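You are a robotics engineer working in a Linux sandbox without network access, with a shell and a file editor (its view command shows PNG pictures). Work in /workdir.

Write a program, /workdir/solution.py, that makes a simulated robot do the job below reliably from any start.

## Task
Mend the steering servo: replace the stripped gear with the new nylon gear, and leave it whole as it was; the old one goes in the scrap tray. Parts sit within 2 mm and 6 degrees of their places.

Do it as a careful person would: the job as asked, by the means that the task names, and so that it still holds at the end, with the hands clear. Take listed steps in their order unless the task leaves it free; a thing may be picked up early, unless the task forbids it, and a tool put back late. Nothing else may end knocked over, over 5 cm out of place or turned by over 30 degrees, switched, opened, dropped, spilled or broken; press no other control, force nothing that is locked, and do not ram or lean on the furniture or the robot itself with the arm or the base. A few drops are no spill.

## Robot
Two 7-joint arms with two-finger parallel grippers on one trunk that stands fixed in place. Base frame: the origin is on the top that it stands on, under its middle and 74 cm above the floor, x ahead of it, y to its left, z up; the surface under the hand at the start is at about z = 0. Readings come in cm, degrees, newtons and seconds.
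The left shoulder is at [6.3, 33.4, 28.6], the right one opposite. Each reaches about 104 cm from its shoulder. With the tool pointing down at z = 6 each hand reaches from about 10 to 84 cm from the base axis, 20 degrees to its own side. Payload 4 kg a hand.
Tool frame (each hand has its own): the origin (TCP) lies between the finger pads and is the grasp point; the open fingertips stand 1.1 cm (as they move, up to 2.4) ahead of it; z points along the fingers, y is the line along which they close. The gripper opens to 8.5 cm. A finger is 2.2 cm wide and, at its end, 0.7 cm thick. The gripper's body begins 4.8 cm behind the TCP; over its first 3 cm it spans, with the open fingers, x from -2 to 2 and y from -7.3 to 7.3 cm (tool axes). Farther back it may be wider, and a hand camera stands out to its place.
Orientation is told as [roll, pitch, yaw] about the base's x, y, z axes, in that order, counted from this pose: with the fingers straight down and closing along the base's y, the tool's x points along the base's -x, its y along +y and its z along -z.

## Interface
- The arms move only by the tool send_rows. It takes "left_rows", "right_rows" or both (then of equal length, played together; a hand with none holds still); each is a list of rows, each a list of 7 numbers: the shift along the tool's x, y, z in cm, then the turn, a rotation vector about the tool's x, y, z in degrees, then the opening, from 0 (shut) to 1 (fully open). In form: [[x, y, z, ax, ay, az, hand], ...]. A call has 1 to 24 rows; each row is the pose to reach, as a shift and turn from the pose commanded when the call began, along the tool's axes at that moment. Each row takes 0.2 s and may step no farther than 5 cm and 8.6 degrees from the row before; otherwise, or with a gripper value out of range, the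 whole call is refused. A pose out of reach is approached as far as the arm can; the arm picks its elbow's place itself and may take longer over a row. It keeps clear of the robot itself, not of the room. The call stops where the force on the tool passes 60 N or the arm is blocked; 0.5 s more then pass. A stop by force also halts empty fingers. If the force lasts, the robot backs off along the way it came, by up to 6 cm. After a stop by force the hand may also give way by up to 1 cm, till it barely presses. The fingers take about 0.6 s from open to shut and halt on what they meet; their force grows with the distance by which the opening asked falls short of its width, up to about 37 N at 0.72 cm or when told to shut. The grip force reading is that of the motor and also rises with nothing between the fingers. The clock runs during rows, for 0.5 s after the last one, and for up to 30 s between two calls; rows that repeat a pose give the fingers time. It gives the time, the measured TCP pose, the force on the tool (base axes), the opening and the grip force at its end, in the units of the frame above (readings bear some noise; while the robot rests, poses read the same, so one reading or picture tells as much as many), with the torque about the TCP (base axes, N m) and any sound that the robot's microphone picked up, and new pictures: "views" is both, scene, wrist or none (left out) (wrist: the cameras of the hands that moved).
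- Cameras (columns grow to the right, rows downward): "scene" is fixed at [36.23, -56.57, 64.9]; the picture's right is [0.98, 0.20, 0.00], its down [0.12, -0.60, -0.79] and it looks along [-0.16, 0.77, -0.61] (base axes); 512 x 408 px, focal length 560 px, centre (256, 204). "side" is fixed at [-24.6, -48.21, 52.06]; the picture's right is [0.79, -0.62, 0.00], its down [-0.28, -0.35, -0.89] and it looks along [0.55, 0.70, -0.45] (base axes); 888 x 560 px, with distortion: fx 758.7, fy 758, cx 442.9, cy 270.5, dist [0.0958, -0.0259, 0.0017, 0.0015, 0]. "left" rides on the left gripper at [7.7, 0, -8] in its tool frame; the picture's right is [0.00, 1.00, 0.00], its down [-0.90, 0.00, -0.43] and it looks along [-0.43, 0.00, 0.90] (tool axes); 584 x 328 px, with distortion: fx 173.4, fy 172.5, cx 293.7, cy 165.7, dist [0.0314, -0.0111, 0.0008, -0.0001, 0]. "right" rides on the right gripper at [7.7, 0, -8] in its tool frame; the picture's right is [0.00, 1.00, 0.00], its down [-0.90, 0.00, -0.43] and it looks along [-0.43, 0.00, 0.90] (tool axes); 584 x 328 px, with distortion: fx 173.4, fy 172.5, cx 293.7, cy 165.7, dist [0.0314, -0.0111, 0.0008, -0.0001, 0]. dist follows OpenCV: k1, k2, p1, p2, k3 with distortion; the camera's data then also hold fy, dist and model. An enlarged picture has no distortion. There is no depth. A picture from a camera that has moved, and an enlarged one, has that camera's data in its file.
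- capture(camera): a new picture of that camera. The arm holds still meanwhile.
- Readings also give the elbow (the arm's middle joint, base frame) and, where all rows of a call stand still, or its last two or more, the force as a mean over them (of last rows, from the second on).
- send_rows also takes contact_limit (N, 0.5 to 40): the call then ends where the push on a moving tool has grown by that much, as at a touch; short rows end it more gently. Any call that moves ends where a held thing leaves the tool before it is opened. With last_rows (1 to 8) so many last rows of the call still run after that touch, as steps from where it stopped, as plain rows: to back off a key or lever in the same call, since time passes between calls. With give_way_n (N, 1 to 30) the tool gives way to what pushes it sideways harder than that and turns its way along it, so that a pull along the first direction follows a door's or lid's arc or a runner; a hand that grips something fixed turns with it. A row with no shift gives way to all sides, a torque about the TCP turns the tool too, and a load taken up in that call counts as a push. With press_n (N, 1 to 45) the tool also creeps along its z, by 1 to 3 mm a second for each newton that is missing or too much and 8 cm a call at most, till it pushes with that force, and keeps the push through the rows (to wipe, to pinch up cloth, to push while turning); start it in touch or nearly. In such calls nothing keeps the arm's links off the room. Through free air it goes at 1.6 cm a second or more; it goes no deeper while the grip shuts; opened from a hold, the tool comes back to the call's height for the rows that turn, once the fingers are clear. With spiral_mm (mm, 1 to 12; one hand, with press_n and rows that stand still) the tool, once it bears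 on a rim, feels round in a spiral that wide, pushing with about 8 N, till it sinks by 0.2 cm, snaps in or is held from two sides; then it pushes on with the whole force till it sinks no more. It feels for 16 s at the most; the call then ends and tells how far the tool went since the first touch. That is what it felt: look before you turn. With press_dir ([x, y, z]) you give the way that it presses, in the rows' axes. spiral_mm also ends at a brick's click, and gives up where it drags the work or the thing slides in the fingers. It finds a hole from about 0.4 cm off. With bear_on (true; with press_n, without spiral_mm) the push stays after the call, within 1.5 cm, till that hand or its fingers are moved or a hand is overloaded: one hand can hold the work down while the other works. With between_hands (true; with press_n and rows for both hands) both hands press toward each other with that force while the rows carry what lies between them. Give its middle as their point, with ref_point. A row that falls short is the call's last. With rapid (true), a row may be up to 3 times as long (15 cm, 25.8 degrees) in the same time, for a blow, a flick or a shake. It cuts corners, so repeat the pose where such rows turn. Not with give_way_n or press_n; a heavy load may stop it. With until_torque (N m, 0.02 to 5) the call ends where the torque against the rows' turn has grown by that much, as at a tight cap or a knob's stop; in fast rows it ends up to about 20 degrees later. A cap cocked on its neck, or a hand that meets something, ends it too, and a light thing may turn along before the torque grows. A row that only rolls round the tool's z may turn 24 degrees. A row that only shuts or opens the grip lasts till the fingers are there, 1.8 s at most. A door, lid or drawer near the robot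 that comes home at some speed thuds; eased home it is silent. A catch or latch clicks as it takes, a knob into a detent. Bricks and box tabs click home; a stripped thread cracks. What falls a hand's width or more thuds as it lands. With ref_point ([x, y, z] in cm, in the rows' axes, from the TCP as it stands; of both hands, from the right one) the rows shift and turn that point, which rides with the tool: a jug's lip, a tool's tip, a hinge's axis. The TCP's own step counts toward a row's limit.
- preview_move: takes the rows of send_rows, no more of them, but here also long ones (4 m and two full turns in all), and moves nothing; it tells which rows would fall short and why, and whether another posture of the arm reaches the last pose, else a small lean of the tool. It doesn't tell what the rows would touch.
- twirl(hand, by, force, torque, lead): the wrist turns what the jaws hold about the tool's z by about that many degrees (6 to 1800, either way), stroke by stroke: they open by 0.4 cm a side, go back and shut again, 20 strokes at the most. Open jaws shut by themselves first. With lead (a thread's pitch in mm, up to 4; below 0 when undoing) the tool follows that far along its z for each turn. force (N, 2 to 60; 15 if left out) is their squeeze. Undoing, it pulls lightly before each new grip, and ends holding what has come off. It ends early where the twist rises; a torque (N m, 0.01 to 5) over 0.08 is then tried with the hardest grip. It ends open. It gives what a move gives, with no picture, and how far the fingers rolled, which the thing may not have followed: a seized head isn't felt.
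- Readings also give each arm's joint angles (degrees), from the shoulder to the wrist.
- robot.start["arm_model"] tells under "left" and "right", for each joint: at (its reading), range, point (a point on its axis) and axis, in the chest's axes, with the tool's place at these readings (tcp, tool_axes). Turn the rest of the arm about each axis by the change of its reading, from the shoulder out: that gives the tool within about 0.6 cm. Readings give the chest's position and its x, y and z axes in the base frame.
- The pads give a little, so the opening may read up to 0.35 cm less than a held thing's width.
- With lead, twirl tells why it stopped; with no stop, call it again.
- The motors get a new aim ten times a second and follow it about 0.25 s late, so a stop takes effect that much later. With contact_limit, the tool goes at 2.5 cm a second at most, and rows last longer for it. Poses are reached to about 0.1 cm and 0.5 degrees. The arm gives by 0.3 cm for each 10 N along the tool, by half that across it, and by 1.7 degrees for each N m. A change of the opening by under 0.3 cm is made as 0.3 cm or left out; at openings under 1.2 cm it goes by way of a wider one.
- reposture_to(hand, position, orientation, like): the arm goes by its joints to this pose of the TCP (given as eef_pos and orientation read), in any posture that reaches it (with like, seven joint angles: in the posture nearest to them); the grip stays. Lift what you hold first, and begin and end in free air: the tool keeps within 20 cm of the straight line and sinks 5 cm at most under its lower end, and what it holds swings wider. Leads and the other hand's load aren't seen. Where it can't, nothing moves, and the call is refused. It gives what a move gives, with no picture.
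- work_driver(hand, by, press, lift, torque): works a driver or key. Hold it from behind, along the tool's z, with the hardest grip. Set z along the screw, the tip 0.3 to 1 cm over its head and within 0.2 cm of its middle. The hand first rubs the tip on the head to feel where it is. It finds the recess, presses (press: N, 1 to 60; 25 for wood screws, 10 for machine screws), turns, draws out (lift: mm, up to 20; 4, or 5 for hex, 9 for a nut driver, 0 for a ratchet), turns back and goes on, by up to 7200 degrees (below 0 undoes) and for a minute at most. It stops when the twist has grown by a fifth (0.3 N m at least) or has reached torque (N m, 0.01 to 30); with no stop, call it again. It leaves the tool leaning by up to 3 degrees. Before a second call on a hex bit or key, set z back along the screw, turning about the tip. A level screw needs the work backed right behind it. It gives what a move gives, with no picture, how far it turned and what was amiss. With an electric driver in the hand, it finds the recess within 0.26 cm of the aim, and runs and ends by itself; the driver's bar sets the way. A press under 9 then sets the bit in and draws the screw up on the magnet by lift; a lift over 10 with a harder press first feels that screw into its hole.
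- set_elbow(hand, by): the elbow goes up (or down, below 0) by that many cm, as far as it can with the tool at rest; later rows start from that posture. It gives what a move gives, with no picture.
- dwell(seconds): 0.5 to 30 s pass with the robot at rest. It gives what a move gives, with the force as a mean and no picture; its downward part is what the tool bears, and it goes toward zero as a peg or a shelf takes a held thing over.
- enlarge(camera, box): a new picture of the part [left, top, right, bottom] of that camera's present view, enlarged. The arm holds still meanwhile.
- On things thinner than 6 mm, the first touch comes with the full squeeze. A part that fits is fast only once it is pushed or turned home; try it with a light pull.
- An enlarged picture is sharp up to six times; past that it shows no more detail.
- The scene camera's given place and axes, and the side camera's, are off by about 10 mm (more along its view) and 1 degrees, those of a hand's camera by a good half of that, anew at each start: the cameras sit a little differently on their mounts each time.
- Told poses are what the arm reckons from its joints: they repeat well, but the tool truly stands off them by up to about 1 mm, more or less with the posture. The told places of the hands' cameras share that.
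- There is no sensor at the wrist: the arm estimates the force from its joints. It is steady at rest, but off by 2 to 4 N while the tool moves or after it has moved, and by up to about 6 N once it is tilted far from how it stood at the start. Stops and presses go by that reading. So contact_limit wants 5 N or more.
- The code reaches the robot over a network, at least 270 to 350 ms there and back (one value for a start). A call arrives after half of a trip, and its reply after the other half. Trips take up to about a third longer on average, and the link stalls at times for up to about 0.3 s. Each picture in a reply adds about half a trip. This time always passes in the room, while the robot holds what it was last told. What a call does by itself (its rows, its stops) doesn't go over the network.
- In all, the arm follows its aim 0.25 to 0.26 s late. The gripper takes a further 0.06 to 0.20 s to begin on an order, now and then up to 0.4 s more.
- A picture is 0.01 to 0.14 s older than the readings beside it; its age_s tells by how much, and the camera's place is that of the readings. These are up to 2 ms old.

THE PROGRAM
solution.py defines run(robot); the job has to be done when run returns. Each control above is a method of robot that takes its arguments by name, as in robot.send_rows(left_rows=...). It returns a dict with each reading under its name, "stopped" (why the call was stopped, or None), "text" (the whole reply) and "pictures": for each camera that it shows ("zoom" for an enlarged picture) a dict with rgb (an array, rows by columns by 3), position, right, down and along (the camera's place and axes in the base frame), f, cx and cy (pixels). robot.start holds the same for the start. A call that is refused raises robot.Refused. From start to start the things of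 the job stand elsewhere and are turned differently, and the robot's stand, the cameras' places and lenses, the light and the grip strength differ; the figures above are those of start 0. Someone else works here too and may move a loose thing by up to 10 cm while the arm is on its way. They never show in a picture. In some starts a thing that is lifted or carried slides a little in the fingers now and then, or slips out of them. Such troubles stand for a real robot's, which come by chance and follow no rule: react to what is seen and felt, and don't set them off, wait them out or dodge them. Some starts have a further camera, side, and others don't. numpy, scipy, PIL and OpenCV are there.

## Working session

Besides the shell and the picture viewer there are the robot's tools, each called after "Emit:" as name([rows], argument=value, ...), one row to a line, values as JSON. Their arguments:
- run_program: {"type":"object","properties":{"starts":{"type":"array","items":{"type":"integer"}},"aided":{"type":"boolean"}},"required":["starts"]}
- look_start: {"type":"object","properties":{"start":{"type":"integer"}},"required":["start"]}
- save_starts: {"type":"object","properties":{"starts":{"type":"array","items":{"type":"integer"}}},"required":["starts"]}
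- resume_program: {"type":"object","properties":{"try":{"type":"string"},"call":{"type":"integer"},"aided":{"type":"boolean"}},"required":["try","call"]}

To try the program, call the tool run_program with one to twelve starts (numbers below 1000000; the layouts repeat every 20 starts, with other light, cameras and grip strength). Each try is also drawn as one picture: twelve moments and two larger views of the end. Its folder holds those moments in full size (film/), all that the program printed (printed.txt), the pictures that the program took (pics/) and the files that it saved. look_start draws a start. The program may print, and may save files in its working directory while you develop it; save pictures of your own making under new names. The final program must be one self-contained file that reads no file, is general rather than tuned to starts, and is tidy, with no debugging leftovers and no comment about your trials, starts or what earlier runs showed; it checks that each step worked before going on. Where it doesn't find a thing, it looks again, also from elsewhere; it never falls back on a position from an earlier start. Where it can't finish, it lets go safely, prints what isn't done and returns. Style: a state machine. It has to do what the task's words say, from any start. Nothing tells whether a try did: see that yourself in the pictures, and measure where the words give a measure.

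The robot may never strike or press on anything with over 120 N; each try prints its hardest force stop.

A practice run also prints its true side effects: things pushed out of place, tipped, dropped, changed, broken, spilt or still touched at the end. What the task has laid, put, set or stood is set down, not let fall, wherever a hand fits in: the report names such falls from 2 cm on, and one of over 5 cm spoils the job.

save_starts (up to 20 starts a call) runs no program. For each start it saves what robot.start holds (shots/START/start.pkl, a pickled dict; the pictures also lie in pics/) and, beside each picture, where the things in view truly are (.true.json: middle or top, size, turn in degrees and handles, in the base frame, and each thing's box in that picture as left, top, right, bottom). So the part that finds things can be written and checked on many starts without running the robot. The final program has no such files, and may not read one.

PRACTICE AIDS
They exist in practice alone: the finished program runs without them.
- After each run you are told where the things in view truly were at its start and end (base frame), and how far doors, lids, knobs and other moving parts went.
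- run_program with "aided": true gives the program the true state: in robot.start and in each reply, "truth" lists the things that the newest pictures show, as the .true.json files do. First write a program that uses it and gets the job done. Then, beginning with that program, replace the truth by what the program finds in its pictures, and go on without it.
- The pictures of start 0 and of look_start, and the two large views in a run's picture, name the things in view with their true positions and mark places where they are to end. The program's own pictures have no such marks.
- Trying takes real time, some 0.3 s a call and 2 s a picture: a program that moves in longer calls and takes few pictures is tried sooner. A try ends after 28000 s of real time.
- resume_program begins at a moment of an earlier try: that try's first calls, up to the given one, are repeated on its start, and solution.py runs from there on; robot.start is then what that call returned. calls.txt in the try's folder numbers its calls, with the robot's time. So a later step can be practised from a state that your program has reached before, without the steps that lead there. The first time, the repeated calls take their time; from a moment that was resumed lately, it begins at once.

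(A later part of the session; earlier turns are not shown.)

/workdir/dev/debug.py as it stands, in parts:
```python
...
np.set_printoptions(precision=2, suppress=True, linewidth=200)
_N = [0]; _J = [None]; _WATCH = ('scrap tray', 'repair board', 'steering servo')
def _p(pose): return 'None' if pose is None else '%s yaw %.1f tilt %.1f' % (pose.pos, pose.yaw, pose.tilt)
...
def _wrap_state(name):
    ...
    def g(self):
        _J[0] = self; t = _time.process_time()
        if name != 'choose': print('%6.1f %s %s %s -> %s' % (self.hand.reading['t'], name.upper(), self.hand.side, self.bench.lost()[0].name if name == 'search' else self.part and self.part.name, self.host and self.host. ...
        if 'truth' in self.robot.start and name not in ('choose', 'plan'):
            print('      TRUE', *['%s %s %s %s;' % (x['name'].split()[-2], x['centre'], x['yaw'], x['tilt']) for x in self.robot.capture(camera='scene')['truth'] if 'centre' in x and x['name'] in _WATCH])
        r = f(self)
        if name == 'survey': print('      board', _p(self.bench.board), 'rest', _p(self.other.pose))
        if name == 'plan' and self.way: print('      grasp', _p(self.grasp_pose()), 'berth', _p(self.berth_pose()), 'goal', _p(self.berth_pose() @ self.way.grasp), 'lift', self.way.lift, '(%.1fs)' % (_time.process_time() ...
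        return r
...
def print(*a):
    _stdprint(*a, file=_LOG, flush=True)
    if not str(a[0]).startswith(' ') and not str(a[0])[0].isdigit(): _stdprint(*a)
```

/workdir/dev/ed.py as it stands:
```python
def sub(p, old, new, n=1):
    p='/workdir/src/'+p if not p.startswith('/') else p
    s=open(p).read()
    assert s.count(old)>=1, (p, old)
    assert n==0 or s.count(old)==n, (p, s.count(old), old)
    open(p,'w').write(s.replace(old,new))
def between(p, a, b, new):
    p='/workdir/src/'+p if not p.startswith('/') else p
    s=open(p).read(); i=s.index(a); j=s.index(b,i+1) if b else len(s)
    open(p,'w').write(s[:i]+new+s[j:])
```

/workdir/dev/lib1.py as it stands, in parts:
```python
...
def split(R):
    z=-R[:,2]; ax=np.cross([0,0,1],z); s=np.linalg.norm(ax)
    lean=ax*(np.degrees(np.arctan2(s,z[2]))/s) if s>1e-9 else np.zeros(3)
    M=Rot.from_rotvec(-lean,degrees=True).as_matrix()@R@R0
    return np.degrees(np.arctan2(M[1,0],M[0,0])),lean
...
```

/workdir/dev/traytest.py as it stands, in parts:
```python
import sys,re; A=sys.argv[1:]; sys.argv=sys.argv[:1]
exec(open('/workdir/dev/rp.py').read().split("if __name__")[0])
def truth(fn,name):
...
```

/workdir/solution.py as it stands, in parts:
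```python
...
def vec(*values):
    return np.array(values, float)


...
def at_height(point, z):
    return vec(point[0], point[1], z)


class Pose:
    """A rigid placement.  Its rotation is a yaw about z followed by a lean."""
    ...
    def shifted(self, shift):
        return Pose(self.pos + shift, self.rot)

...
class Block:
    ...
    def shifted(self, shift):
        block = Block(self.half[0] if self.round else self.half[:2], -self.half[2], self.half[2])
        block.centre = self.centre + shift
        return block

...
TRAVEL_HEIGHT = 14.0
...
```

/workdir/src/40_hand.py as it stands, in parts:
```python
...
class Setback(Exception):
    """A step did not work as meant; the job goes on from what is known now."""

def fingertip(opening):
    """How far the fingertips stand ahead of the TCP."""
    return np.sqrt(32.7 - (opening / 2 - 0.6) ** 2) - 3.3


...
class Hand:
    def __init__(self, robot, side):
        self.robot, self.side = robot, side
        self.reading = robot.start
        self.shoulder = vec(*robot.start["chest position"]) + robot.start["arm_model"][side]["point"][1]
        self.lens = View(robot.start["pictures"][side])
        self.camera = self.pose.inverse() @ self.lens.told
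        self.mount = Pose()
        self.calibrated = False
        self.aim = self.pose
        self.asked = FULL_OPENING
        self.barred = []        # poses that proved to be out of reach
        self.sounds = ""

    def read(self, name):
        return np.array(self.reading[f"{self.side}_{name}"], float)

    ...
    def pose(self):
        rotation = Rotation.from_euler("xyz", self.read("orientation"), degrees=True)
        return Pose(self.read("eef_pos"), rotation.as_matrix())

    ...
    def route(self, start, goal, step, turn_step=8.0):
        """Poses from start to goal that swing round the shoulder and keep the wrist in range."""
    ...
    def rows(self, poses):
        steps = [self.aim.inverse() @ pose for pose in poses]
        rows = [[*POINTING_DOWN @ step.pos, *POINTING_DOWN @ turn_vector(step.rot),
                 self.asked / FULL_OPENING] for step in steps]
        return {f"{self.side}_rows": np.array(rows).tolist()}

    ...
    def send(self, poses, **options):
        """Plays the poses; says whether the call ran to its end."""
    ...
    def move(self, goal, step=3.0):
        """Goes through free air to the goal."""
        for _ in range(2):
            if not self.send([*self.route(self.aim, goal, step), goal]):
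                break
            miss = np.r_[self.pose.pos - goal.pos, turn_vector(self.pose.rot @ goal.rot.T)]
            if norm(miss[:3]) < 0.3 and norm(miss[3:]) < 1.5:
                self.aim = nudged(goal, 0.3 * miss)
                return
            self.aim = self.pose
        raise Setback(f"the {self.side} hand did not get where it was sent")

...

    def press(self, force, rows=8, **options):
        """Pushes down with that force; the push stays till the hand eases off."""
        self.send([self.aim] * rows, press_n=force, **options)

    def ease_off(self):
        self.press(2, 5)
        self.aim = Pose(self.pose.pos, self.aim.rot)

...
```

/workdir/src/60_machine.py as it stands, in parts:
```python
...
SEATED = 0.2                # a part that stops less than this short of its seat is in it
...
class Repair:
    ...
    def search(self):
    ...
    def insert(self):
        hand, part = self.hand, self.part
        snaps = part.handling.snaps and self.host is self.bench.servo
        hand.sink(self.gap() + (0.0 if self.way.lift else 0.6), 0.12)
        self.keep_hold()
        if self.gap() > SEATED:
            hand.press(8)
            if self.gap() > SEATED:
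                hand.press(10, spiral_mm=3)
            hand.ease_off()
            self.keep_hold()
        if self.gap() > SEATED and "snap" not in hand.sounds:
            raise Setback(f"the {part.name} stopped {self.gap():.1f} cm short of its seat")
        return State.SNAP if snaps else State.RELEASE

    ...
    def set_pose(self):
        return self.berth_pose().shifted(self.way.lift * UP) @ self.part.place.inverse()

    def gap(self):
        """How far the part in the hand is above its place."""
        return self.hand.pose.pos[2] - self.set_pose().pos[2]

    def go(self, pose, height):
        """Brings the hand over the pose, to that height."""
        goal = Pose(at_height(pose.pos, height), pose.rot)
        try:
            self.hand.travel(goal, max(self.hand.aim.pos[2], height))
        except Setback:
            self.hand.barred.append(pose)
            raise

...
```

```bash
cd /workdir && for r in runs/023_*; do echo "== $r"; awk '/INSERT right gear cover|INSERT left gear cover/{p=1} /RELEASE|RECOVER/{p=0} p' $r/log.txt | sed -e 's/"stopped in row \([0-9]*\) (\(.*\) hand): the force on the tool changed.*got"/touch r\1/' -e 's/^   */ /' | cut -c1-260; done
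```

```text
== runs/023_start100
 333.8 INSERT right gear cover -> servo
 send {'contact_limit': 6.0} at [27.33  9.71  8.08] err [-0.08  0.01  0.82] F [-0.8 -0.7  0.2] w 3.47 [touch r15]
 send {'press_n': 8} at [27.41  9.77  7.96] err [-0.    0.07 -0.12] F [-1.6 -3.7  6.8] w 3.47 
 send {'press_n': 2} at [27.38  9.72  8.02] err [-0.03  0.02 -0.06] F [-0.9 -2.3  2.7] w 3.47 
 346.9 SNAP right gear cover -> servo
 send {'press_n': 26} at [27.41  9.75  7.92] err [ 0.03  0.03 -0.1 ] F [-4.6 -9.  26.8] w 3.47 ['heard: snap']
 send {'press_n': 2} at [27.41  9.75  7.93] err [ 0.03  0.03 -0.09] F [-1.4 -1.6  2.6] w 3.47 
== runs/023_start101
 330.5 INSERT right gear cover -> servo
 send {'contact_limit': 6.0} at [35.49 23.9   8.13] err [-0.02  0.07  0.61] F [-0.3  0.2  2.4] w 3.48 [touch r19]
 340.0 SNAP right gear cover -> servo
 send {'press_n': 26} at [35.51 23.91  7.98] err [-0.    0.08 -0.15] F [-4.6 -8.1 26.4] w 3.48 ['heard: snap']
 send {'press_n': 2} at [35.51 23.91  8.  ] err [-0.    0.08 -0.13] F [1.3 3.2 0.6] w 3.48 
== runs/023_start102
 332.9 INSERT right gear cover -> servo
 send {'contact_limit': 6.0} at [40.04 15.05  8.35] err [0.   0.06 1.09] F [-2.3 -0.2  0.6] w 3.47 [touch r15]
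 send {'press_n': 8} at [40.07 15.06  8.34] err [ 0.03  0.07 -0.01] F [-3.3 -0.9  7.7] w 3.47 
 send {'press_n': 10, 'spiral_mm': 3} at [39.97 14.72  8.05] err [-0.07 -0.27 -0.3 ] F [ 1.5 -0.2  3.9] w 3.47 ['the right tool went since the first touch: [-0.1, -0.33, -0.29]', 'stopped in row 8 (right hand): it sank and bears again, or is held from two side
 send {'press_n': 2} at [39.96 14.73  8.1 ] err [-0.01  0.01  0.05] F [ 1.3 -0.1  1.6] w 3.47 
INSERT: the gear cover stopped 0.3 cm short of its seat
 364.9 INSERT right gear cover -> servo
 send {'contact_limit': 6.0} at [40.09 14.88  8.37] err [0.01 0.04 0.99] F [-0.5 -1.6  1.1] w 3.47 [touch r16]
 send {'press_n': 8} at [40.12 14.9   8.35] err [ 0.04  0.06 -0.02] F [-2.2 -2.4  8.5] w 3.47 
 send {'press_n': 10, 'spiral_mm': 3} at [40.07 14.71  8.05] err [-0.01 -0.13 -0.32] F [-1.6 -1.6  1.3] w 3.47 ['the right tool went since the first touch: [-0.07, -0.2, -0.29]', 'stopped in row 8 (right hand): it sank and bears again, or is held from two side
 send {'press_n': 2} at [40.07 14.71  8.04] err [ 0.    0.   -0.01] F [-1.1 -1.   1.7] w 3.47 
 392.0 SNAP right gear cover -> servo
 send {'press_n': 26} at [40.04 14.78  7.9 ] err [-0.03  0.07 -0.14] F [-6.  -7.5 25.2] w 3.47 ['heard: snap']
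 send {'press_n': 2} at [40.05 14.77  7.91] err [-0.02  0.06 -0.13] F [-0.4  2.8  0.6] w 3.47 
== runs/023_start105
== runs/023_start108
 354.2 INSERT right gear cover -> servo
 send {'contact_limit': 6.0} at [33.6 20.2  8.1] err [0.02 0.02 0.67] F [0.5 0.4 1.7] w 3.48 [touch r20]
 363.9 SNAP right gear cover -> servo
 send {'press_n': 26} at [33.62 20.17  7.96] err [ 0.04 -0.01 -0.14] F [-4.  -9.2 25.7] w 3.48 ['heard: snap']
 send {'press_n': 2} at [33.62 20.19  8.05] err [ 0.04  0.01 -0.05] F [1.4 0.9 0.4] w 3.48 
== runs/023_start109
 375.0 INSERT right gear cover -> servo
 send {'contact_limit': 6.0} at [30.69 13.59  8.42] err [-0.    0.04  1.05] F [-1.1  0.6  4.1] w 3.5 [touch r15]
 send {'press_n': 8} at [30.69 13.62  8.39] err [-0.    0.07 -0.03] F [-1.8  2.1  7.4] w 3.5 
 send {'press_n': 10, 'spiral_mm': 3} at [30.56 13.55  8.01] err [-0.13  0.   -0.41] F [-1.   6.1  9.3] w 3.5 ['the right tool went since the first touch: [-0.14, -0.06, -0.39]']
 send {'press_n': 2} at [30.53 13.5   8.17] err [-0.16 -0.05 -0.25] F [-0.8  6.6  2.2] w 3.5 
INSERT: the gear cover stopped 0.2 cm short of its seat
 415.2 INSERT right gear cover -> servo
 send {'contact_limit': 6.0} at [30.7  13.47  8.38] err [ 0.02 -0.06  1.05] F [-1.   0.5  3.1] w 3.5 [touch r16]
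 send {'press_n': 8} at [30.7  13.51  8.37] err [ 0.02 -0.02 -0.01] F [-1.7 -0.3  8. ] w 3.5 
 send {'press_n': 10, 'spiral_mm': 3} at [30.53 13.43  8.11] err [-0.15 -0.1  -0.27] F [1.  1.7 5.2] w 3.5 ['the right tool went since the first touch: [-0.18, -0.07, -0.28]', 'stopped in row 8 (right hand): it sank and bears again, or is held from two sides; 
 send {'press_n': 2} at [30.52 13.43  8.25] err [-0.01  0.    0.14] F [0.8 1.5 2.3] w 3.5 
INSERT: the gear cover stopped 0.3 cm short of its seat
 453.0 INSERT right gear cover -> servo
 send {'contact_limit': 6.0} at [30.62 13.47  8.39] err [-0.02  0.01  1.06] F [-0.8  0.5  2.7] w 3.5 [touch r17]
 send {'press_n': 8} at [30.63 13.51  8.38] err [-0.01  0.05 -0.01] F [-1.2 -0.5  7.6] w 3.5 
 send {'press_n': 10, 'spiral_mm': 3} at [30.61 13.47  8.1 ] err [-0.03  0.01 -0.29] F [-0.6  4.8  7.1] w 3.5 ['the right tool went since the first touch: [-0.05, -0.05, -0.25]']
 send {'press_n': 2} at [30.59 13.49  8.19] err [-0.05  0.03 -0.2 ] F [0.1 5.5 2.7] w 3.5 
INSERT: the gear cover stopped 0.3 cm short of its seat
 493.7 INSERT right gear cover -> servo
 send {'contact_limit': 6.0} at [30.71 13.44  8.36] err [ 0.01 -0.05  1.1 ] F [-1.1  0.5  3.6] w 3.5 [touch r15]
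 send {'press_n': 8} at [30.72 13.46  8.35] err [ 0.02 -0.03 -0.01] F [-1.5  0.5  7.7] w 3.5 
 send {'press_n': 10, 'spiral_mm': 3} at [30.57 13.43  8.07] err [-0.13 -0.06 -0.29] F [-3.4 -3.3 10.5] w 3.5 ['the right tool went since the first touch: [-0.15, -0.05, -0.28]']
 send {'press_n': 2} at [30.57 13.41  8.2 ] err [-0.13 -0.08 -0.16] F [-1.1 -2.   1.9] w 3.5 
INSERT: the gear cover stopped 0.3 cm short of its seat
 535.1 INSERT right gear cover -> servo
 send {'contact_limit': 6.0} at [30.68 13.36  8.32] err [-0.01  0.07  1.04] F [-0.4 -0.7  2.3] w 3.5 [touch r15]
 send {'press_n': 8} at [30.7  13.39  8.32] err [0.01 0.1  0.  ] F [-1.  -1.6  7.5] w 3.5 
 send {'press_n': 10, 'spiral_mm': 3} at [30.52 13.27  7.87] err [-0.17 -0.02 -0.45] F [-2.9  3.6  7.8] w 3.5 ['the right tool went since the first touch: [-0.17, -0.11, -0.44]']
 send {'press_n': 2} at [30.51 13.24  7.99] err [-0.18 -0.05 -0.33] F [-1.7  4.6  2.3] w 3.5 
 565.3 SNAP right gear cover -> servo
 send {'press_n': 26} at [30.55 13.34  7.82] err [ 0.04  0.1  -0.17] F [-4.  -4.4 25.3] w 3.5 ['heard: snap']
 send {'press_n': 2} at [30.55 13.29  7.83] err [ 0.04  0.05 -0.16] F [1.6 3.2 2.3] w 3.5 
== runs/023_start112
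 317.5 INSERT right gear cover -> servo
 send {'contact_limit': 6.0} at [34.35 14.22  8.44] err [-0.01  0.06  1.02] F [-1.5  0.5  2.2] w 3.49 [touch r16]
 send {'press_n': 8} at [34.36 14.25  8.43] err [-0.    0.09 -0.01] F [-2.  -0.7  7.2] w 3.49 
 send {'press_n': 10, 'spiral_mm': 3} at [34.28 13.95  8.05] err [-0.08 -0.21 -0.39] F [-0.8 -2.6  9.6] w 3.49 ['the right tool went since the first touch: [-0.09, -0.29, -0.38]']
 send {'press_n': 2} at [34.26 13.94  8.17] err [-0.1  -0.22 -0.27] F [-0.8  0.5  2.1] w 3.49 
 347.6 SNAP right gear cover -> servo
 send {'press_n': 26} at [34.27 14.01  7.97] err [ 0.01  0.07 -0.2 ] F [-6.1 -3.8 26.5] w 3.49 ['heard: snap']
 send {'press_n': 2} at [34.27 14.    7.98] err [ 0.01  0.06 -0.19] F [-1.1  3.9  2. ] w 3.49 
== runs/023_start113
 362.1 INSERT right gear cover -> servo
 send {'contact_limit': 6.0} at [26.62  8.59  8.37] err [ 0.01 -0.    1.06] F [-1.3 -0.2 -1.1] w 3.48 [touch r15]
 send {'press_n': 8} at [26.59  8.68  8.03] err [-0.02  0.09 -0.34] F [-2.8 -0.5  7.5] w 3.48 
 send {'press_n': 2} at [26.6   8.64  8.1 ] err [-0.01  0.05 -0.27] F [-3.2  1.   2. ] w 3.48 
 375.0 SNAP right gear cover -> servo
 send {'press_n': 26} at [26.59  8.67  7.96] err [-0.01  0.03 -0.14] F [-6.1 -6.1 26.6] w 3.48 ['heard: snap']
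 send {'press_n': 2} at [26.59  8.67  7.97] err [-0.01  0.03 -0.13] F [-3.7  1.4  1. ] w 3.48 
== runs/023_start114
 313.0 INSERT right gear cover -> servo
 send {'contact_limit': 6.0} at [29.63  2.98  8.49] err [-0.04 -0.02  1.03] F [ 0.9 -0.4  1.9] w 3.51 [touch r15]
 send {'press_n': 8} at [29.69  3.    8.4 ] err [ 0.02  0.   -0.09] F [-0.2 -0.3  6. ] w 3.51 
 send {'press_n': 10, 'spiral_mm': 3} at [29.45  2.98  8.09] err [-0.22 -0.02 -0.4 ] F [5.1 2.6 5.9] w 3.48 ['the right tool went since the first touch: [-0.26, -0.02, -0.3]']
 send {'press_n': 2} at [29.42  2.96  8.13] err [-0.25 -0.04 -0.36] F [5.3 3.7 3.2] w 3.48 
 342.7 SNAP right gear cover -> servo
 send {'press_n': 26} at [29.46  3.    8.03] err [ 0.04  0.04 -0.1 ] F [ 4.3 -1.2 25.4] w 3.48 ['heard: snap']
 send {'press_n': 2} at [29.46  2.99  8.04] err [ 0.04  0.03 -0.09] F [7.7 4.9 1.6] w 3.48 
== runs/023_start115
 328.0 INSERT right gear cover -> servo
 send {'contact_limit': 6.0} at [41.02 11.33  8.09] err [-0.01  0.05  0.75] F [-1.5 -1.1  1.1] w 3.48 [touch r20]
 337.9 SNAP right gear cover -> servo
 send {'press_n': 26} at [41.05 11.32  7.9 ] err [ 0.02  0.04 -0.19] F [-6.9 -8.6 25.8] w 3.48 ['heard: snap']
 send {'press_n': 2} at [41.05 11.32  7.91] err [ 0.02  0.04 -0.18] F [0.9 2.2 1.8] w 3.48 
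== runs/023_start116
 327.9 INSERT right gear cover -> servo
 send {'contact_limit': 6.0} at [38.38 16.98  8.07] err [0.01 0.   0.69] F [-1.  -0.2  3.5] w 3.48 [touch r20]
 337.5 SNAP right gear cover -> servo
 send {'press_n': 26} at [38.44 16.95  7.9 ] err [ 0.07 -0.03 -0.17] F [-7.2 -7.3 26.2] w 3.48 
 send {'press_n': 32} at [38.44 16.93  7.92] err [ 0.07 -0.05 -0.15] F [-7.8 -9.8 32.1] w 3.48 ['heard: snap']
 send {'press_n': 2} at [38.45 16.93  7.92] err [ 0.08 -0.05 -0.15] F [-1.2  0.9  0.7] w 3.48 
== runs/023_start118
 334.1 INSERT right gear cover -> servo
 send {'contact_limit': 6.0} at [24.7   5.69  8.46] err [ 0.02 -0.02  1.04] F [1.4 0.  0.6] w 3.48 [touch r16]
 send {'press_n': 8} at [24.7   5.77  8.45] err [ 0.02  0.06 -0.01] F [ 0.9 -0.7  8.1] w 3.48 
 send {'press_n': 10, 'spiral_mm': 3} at [24.6   5.62  8.15] err [-0.08 -0.09 -0.31] F [1.8 0.  1. ] w 3.48 ['the right tool went since the first touch: [-0.09, -0.15, -0.29]', 'stopped in row 8 (right hand): it sank and bears again, or is held from two sides;
 send {'press_n': 2} at [24.6   5.62  8.14] err [ 0.    0.   -0.01] F [ 1.8 -0.1  1.6] w 3.48 
 355.3 SNAP right gear cover -> servo
 send {'press_n': 26} at [24.61  5.69  8.  ] err [ 0.01  0.07 -0.14] F [-0.1 -6.  26.2] w 3.48 ['heard: snap']
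 send {'press_n': 2} at [24.61  5.68  8.  ] err [ 0.01  0.06 -0.14] F [2.5 0.1 2.1] w 3.48 
```

```bash
cd /workdir && cat > /tmp/t.py <<'E'
import re,glob,numpy as np
np.set_printoptions(precision=2,suppress=True,linewidth=200)
def arr(s): return np.array([float(x) for x in s.split()])
def R(a): a=np.radians(a); return np.array([[np.cos(a),-np.sin(a)],[np.sin(a),np.cos(a)]])
for f in sorted(glob.glob('/workdir/runs/0[12]*/log.txt')+glob.glob('/workdir/runs/01[37]*/printed.txt')):
    L=open(f).read().split('\n')
    for i,l in enumerate(L):
        if re.search(r'INSERT \w+ gear cover',l):
            j=i
            while 'CARRY' not in L[j]: j-=1
            m=re.search(r'share \S+ \[(.*?)\] yaw (\S+)',L[j+1]); sp,sy=arr(m.group(1)),float(m.group(2))
            m=re.search(r'in hand: \[(.*?)\] yaw (\S+) tilt \S+ \[(.*?)\]',L[i-1])
            if not m: continue
            hp,hy,lean=arr(m.group(1)),float(m.group(2)),arr(m.group(3))
            m=re.search(r'at \[(.*?)\] err \[(.*?)\]',L[i+1]); at,err=arr(m.group(1)),arr(m.group(2))
            sp_=[re.search(r'first touch: \[(.*?)\]',x) for x in L[i+1:i+5]]; sp_=[x for x in sp_ if x]
            w=R(-sy)@arr(sp_[0].group(1).replace(',',' '))[:2] if sp_ else ''
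            print(f.split('/')[3],l.split()[2],'servo yaw %.0f'%sy,'inhand yaw %.0f'%hy,lean[:2],'gap %.2f'%(err[2]-0.6),'err(servo)',R(-sy)@err[:2],'spiral(servo)',w)
E
python /tmp/t.py
```

```text
Traceback (most recent call last):
  File "/tmp/t.py", line 11, in <module>
    m=re.search(r'share \S+ \[(.*?)\] yaw (\S+)',L[j+1]); sp,sy=arr(m.group(1)),float(m.group(2))
                                                                    ^^^^^^^
AttributeError: 'NoneType' object has no attribute 'group'
```

```bash
cd /workdir && sed -i "s/m=re.search(r'share \\\\S+ \\\\\[(.\*?)\\\\\] yaw (\\\\S+)',L\[j+1\]);/m=next(filter(None,(re.search(r'share \\\\S+ \\\\[(.*?)\\\\] yaw (\\\\S+)',x) for x in L[j+1:])));/" /tmp/t.py && python /tmp/t.py
```

```text
017_start103 right servo yaw -137 inhand yaw 0 [-0.54 -0.59] gap 0.09 err(servo) [-0.06 -0.01] spiral(servo) 
017_start104 right servo yaw -151 inhand yaw 0 [ 0.11 -0.71] gap 0.49 err(servo) [ 0.03 -0.01] spiral(servo) [-0.02  0.02]
017_start106 right servo yaw 176 inhand yaw -0 [-0.7  -0.46] gap 0.33 err(servo) [-0.03  0.02] spiral(servo) [-0.01 -0.03]
017_start107 right servo yaw -90 inhand yaw 0 [-0.36 -0.32] gap 0.41 err(servo) [-0.04  0.01] spiral(servo) [ 0.15 -0.09]
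017_start109 right servo yaw -127 inhand yaw -0 [-0.38 -0.62] gap 0.20 err(servo) [-0.04 -0.04] spiral(servo) 
017_start110 right servo yaw -137 inhand yaw -0 [-0.15 -0.37] gap 0.41 err(servo) [-0.05 -0.01] spiral(servo) [ 0.14 -0.02]
017_start111 right servo yaw -126 inhand yaw 0 [ 0.09 -0.47] gap 0.40 err(servo) [-0.02 -0.  ] spiral(servo) [ 0.13 -0.09]
017_start113 right servo yaw -86 inhand yaw -0 [-0.09 -0.38] gap 0.54 err(servo) [0.   0.02] spiral(servo) [-0.02 -0.12]
017_start117 right servo yaw -87 inhand yaw 0 [-0.44 -0.31] gap 0.41 err(servo) [-0.03  0.03] spiral(servo) [ 0.1  -0.04]
023_start100 right servo yaw -99 inhand yaw -0 [ 0.21 -0.59] gap 0.22 err(servo) [ 0.   -0.08] spiral(servo) 
023_start101 right servo yaw -163 inhand yaw -0 [ 0.05 -0.92] gap 0.01 err(servo) [-0.   -0.07] spiral(servo) 
023_start102 right servo yaw -132 inhand yaw 0 [0.13 0.04] gap 0.49 err(servo) [-0.04 -0.04] spiral(servo) [0.31 0.15]
023_start102 right servo yaw -133 inhand yaw 0 [-0.15 -0.49] gap 0.39 err(servo) [-0.04 -0.02] spiral(servo) [0.19 0.09]
023_start108 right servo yaw -138 inhand yaw 0 [-0.01 -0.5 ] gap 0.07 err(servo) [-0.03 -0.  ] spiral(servo) 
023_start109 right servo yaw -126 inhand yaw -0 [ 0.27 -0.48] gap 0.45 err(servo) [-0.03 -0.02] spiral(servo) [ 0.13 -0.08]
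023_start109 right servo yaw -125 inhand yaw -0 [ 0.53 -0.66] gap 0.45 err(servo) [0.04 0.05] spiral(servo) [ 0.16 -0.11]
023_start109 right servo yaw -125 inhand yaw -0 [ 0.22 -1.28] gap 0.46 err(servo) [ 0.   -0.02] spiral(servo) [ 0.07 -0.01]
023_start109 right servo yaw -125 inhand yaw -0 [ 0.14 -1.58] gap 0.50 err(servo) [0.04 0.04] spiral(servo) [ 0.13 -0.09]
023_start109 right servo yaw -126 inhand yaw -0 [-0.15 -3.32] gap 0.44 err(servo) [-0.05 -0.05] spiral(servo) [ 0.19 -0.07]
023_start112 right servo yaw -135 inhand yaw 0 [0.17 0.02] gap 0.42 err(servo) [-0.04 -0.05] spiral(servo) [0.27 0.14]
023_start113 right servo yaw -85 inhand yaw -0 [-0.62 -0.34] gap 0.46 err(servo) [0.   0.01] spiral(servo) 
023_start114 right servo yaw -129 inhand yaw 0 [ 0.56 -0.49] gap 0.43 err(servo) [ 0.04 -0.02] spiral(servo) [ 0.18 -0.19]
023_start115 right servo yaw -129 inhand yaw 0 [ 0.58 -0.68] gap 0.15 err(servo) [-0.03 -0.04] spiral(servo) 
023_start116 right servo yaw -166 inhand yaw 0 [-0.39 -0.15] gap 0.09 err(servo) [-0.01  0.  ] spiral(servo) 
023_start118 right servo yaw -82 inhand yaw -0 [-0.05 -0.49] gap 0.44 err(servo) [0.02 0.02] spiral(servo) [ 0.14 -0.11]
```

```bash
cd /workdir && cat > /tmp/t.py <<'E'
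import re,glob,numpy as np
np.set_printoptions(precision=2,suppress=True,linewidth=200)
def arr(s): return np.array([float(x) for x in s.split()])
def R(a): a=np.radians(a); return np.array([[np.cos(a),-np.sin(a)],[np.sin(a),np.cos(a)]])
def fit(L):
    m=next(filter(None,(re.search(r'share \S+ \[(.*?)\] yaw (\S+)',x) for x in L))); return arr(m.group(1)),float(m.group(2))
for f in sorted(glob.glob('/workdir/runs/0[12]*/log.txt')+glob.glob('/workdir/runs/01[37]*/printed.txt')):
    L=open(f).read().split('\n')
    for i,l in enumerate(L):
        if re.search(r'INSERT \w+ gear cover',l):
            j=i
            while 'CARRY' not in L[j]: j-=1
            sp,sy=fit(L[j:])
            k=i
            while 'RELEASE' not in L[k] and 'RECOVER' not in L[k]: k+=1
            if 'RECOVER' in L[k]: continue
            sp2,sy2=fit(L[k:])
            m=re.search(r'at \[(.*?)\] err \[(.*?)\]',L[i+1]); at,err=arr(m.group(1)),arr(m.group(2))
            m=re.search(r'at \[(.*?)\] err \[(.*?)\]',L[k-1]); end=arr(m.group(1))
            cv=next(filter(None,(re.search(r'cover in servo: \[(.*?)\]',x) for x in L[k:k+8])),None)
            c0=next(filter(None,(re.search(r'cover in servo: \[(.*?)\]',x) for x in L)),None)
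            h=R(-sy)@(end-at+err)[:2]; s=R(-sy)@(sp2-sp)[:2]
            print(f.split('/')[3],'gap %.2f'%(err[2]-0.6),'hand',h,'servo',s,'%.1f'%(sy2-sy),'bias',h-s,'cover0',c0.group(1),'cover1',cv and cv.group(1))
E
python /tmp/t.py
```

```text
017_start100 gap 0.51 hand [-0.03 -0.06] servo [-0.05 -0.02] -0.3 bias [ 0.02 -0.04] cover0 -0.2  -0.01  4.08 cover1 -0.19 -0.01  4.08
017_start103 gap 0.09 hand [-0.08  0.  ] servo [0.04 0.04] 0.0 bias [-0.12 -0.04] cover0 -0.2  -0.01  4.08 cover1 -0.2   0.    4.08
017_start104 gap 0.49 hand [ 0.04 -0.08] servo [-0.01 -0.05] 0.2 bias [ 0.04 -0.02] cover0 -0.2  -0.01  4.08 cover1 -0.21 -0.    4.08
017_start106 gap 0.33 hand [-0.07 -0.07] servo [1.41 9.64] -0.3 bias [-1.48 -9.72] cover0 -0.2  -0.02  4.08 cover1 None
017_start107 gap 0.41 hand [ 0.06 -0.04] servo [-7.64 -9.44] 19.3 bias [7.7 9.4] cover0 -0.19 -0.    4.08 cover1 None
017_start109 gap 0.20 hand [-0.08 -0.1 ] servo [-0.08 -0.03] -0.2 bias [-0.   -0.06] cover0 -0.21  0.    4.08 cover1 -0.2   0.    4.08
017_start110 gap 0.41 hand [ 0.07 -0.08] servo [-9.17  8.14] 39.7 bias [ 9.24 -8.22] cover0 -0.2  -0.    4.08 cover1 None
017_start111 gap 0.40 hand [ 0.1  -0.09] servo [-0.   -0.06] -0.1 bias [ 0.1  -0.02] cover0 -0.23 -0.01  4.08 cover1 -0.2  -0.02  4.08
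017_start113 gap 0.54 hand [-0.08 -0.06] servo [ 0.03 -0.05] -0.2 bias [-0.1  -0.01] cover0 -0.21  0.    4.08 cover1 -0.21 -0.01  4.08
017_start117 gap 0.41 hand [0.08 0.02] servo [ 0.02 -0.01] -0.8 bias [0.06 0.03] cover0 -0.22 -0.01  4.08 cover1 -0.19 -0.02  4.08
023_start100 gap 0.22 hand [-0.05 -0.01] servo [-0.04  0.01] 0.2 bias [-0.01 -0.02] cover0 -0.2  -0.    4.08 cover1 -0.21 -0.01  4.08
023_start101 gap 0.01 hand [-0.02 -0.08] servo [ 0.01 -0.03] 0.0 bias [-0.03 -0.04] cover0 -0.19 -0.    4.08 cover1 -0.21 -0.    4.08
023_start102 gap 0.39 hand [0.07 0.03] servo [-0.01  0.01] -0.8 bias [0.09 0.01] cover0 -0.2  -0.    4.08 cover1 -0.19 -0.01  4.08
023_start108 gap 0.07 hand [-0.04  0.02] servo [-0.02  0.02] 0.3 bias [-0.01 -0.  ] cover0 -0.21  0.01  4.08 cover1 -0.2  -0.02  4.08
023_start109 gap 0.44 hand [ 0.08 -0.11] servo [ 0.07 -0.01] -0.4 bias [ 0.01 -0.1 ] cover0 -0.2  -0.    4.08 cover1 -0.19 -0.    4.08
023_start112 gap 0.42 hand [0.18 0.05] servo [0.11 0.04] -0.9 bias [0.07 0.01] cover0 -0.2  -0.    4.08 cover1 -0.19 -0.02  4.08
023_start113 gap 0.46 hand [-0.08 -0.01] servo [-0.04 -0.01] -0.3 bias [-0.04 -0.01] cover0 -0.2  -0.    4.08 cover1 -0.21  0.    4.08
023_start114 gap 0.43 hand [ 0.14 -0.16] servo [ 0.07 -0.11] -1.3 bias [ 0.07 -0.05] cover0 -0.2  -0.    4.08 cover1 -0.2   0.    4.08
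023_start115 gap 0.15 hand [-0.04 -0.01] servo [-0.07 -0.01] 0.0 bias [0.02 0.  ] cover0 -0.2  -0.02  4.08 cover1 -0.2  -0.01  4.08
023_start116 gap 0.09 hand [-0.07  0.07] servo [-0.02  0.06] 0.1 bias [-0.05  0.01] cover0 -0.22 -0.    4.08 cover1 -0.2  -0.    4.08
023_start118 gap 0.44 hand [ 0.02 -0.07] servo [-0.06  0.02] -0.1 bias [ 0.08 -0.09] cover0 -0.2  -0.    4.08 cover1 -0.2  -0.01  4.08
```

```bash
cd /workdir && cat > /tmp/e.py <<'E'
import sys; sys.path.insert(0,'/workdir/dev')
from ed import *
sub('40_hand.py','''def fingertip(opening):''','''class Shortfall(Setback):
    """A hand did not get where it was sent."""


def fingertip(opening):''')
sub('40_hand.py','''                self.aim = self.pose
                return False
        return True

    def move(''','''                self.aim = self.pose
                if "left the tool" in (self.reading["stopped"] or ""):
                    raise Setback(f"something slipped out of the {self.side} hand")
                return False
        return True

    def move(''')
sub('40_hand.py','raise Setback(f"the {self.side} hand did not get','raise Shortfall(f"the {self.side} hand did not get')
sub('40_hand.py','''    def press(self, force, rows=8, **options):
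        """Pushes down with that force; the push stays till the hand eases off."""
        self.send([self.aim] * rows, press_n=force, **options)

    def ease_off(self):
        self.press(2, 5)
''','''    def press(self, force, slide=(0, 0, 0), **options):
        """Pushes down with that force, and may slide sideways; the push stays till it eases off."""
        shares = np.minimum(np.arange(1, 9) / 5, 1)
        self.send([self.aim.shifted(share * vec(*slide)) for share in shares], press_n=force, **options)

    def ease_off(self):
        self.press(2)
''')
sub('60_machine.py','''        except Setback:
            self.hand.barred.append(pose)''','''        except Shortfall:
            self.hand.barred.append(pose)''')
sub('60_machine.py','''            hand.press(8)
            if self.gap() > SEATED:
                hand.press(10, spiral_mm=3)
            hand.ease_off()
''','''            hand.press(8)
            for _ in range(2):
                if self.gap() > SEATED:
                    hand.press(10, spiral_mm=3)
                    hand.press(8, at_height(self.set_pose().pos - hand.pose.pos, 0))
            hand.ease_off()
''')
E
python /tmp/e.py
cat > dev/drop.py <<'E'


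# ---- development: let one part fall on its way, to practise the recovery
_CASES = [('servo horn', None), ('output gear', 'peg'), ('nylon gear', 'servo'), ('gear cover', None), ('output gear', 'servo'), ('stripped gear', 'scrap tray'), ('servo horn', 'servo'), ('gear cover', 'servo')]
_DROPPED = []
_carry = Repair.carry
def _dcarry(self):
    rng = np.random.default_rng(int(self.robot.start['pictures']['scene']['rgb'].sum()))
    case = _CASES[rng.integers(len(_CASES))] if _ONLY is None else _CASES[_ONLY[rng.integers(len(_ONLY))]]
    if not _DROPPED and case == (self.part.name, self.host and self.host.name):
        _DROPPED.append(1); hand = self.hand
        goal = self.set_pose(); R = hand.route(hand.aim, Pose(at_height(goal.pos, TRAVEL_HEIGHT), goal.rot), 3.0)
        k = max(1, int(len(R) * rng.uniform(0.15, 0.85))); rows = hand.rows(R[:k + 2][:20])
        for r in rows[hand.side + '_rows'][k - 1:]: r[6] += 1.8 / 8.5
        hand.reading = self.robot.send_rows(**rows); hand.aim = R[:k + 2][:20][-1]
        hand.send([hand.aim] * 3)
        print('DROP', case)
    return _carry(self)
Repair.carry = _dcarry
_ONLY = None
E
cat > build.sh <<'E'
#!/bin/bash
cd /workdir
if [ "$1" = final ]; then cat src/*.py > solution.py
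elif [ "$1" = drop ]; then cat src/*.py dev/debug.py dev/drop.py > solution.py; [ -n "$2" ] && echo "_ONLY = [$2]" >> solution.py
else cat src/*.py dev/debug.py > solution.py; fi
python -c "import ast;ast.parse(open('/workdir/solution.py').read())" && wc -l solution.py
E
./build.sh drop; python -m pyflakes solution.py 2>/dev/null | head
```

```text
1763 solution.py
```

```bash
cd /workdir && sed -i "s/if 'truth' in self.robot.start and name not in ('choose', 'plan'):/if 'truth' in self.robot.start and name in ('recover', 'abandon'):/; s/_WATCH = ('scrap tray', 'repair board', 'steering servo')/_WATCH = ('repair board', 'scrap tray')/; s/if 'centre' in x and x\['name'\] in _WATCH/if 'centre' in x and x['name'] not in _WATCH/; s/(x\['name'\].split()\[-2\], x\['centre'\], x\['yaw'\], x\['tilt'\])/(x['name'], x['centre'], x.get('yaw'), x.get('tilt'))/" dev/debug.py && ./build.sh drop
```

```text
1763 solution.py
```

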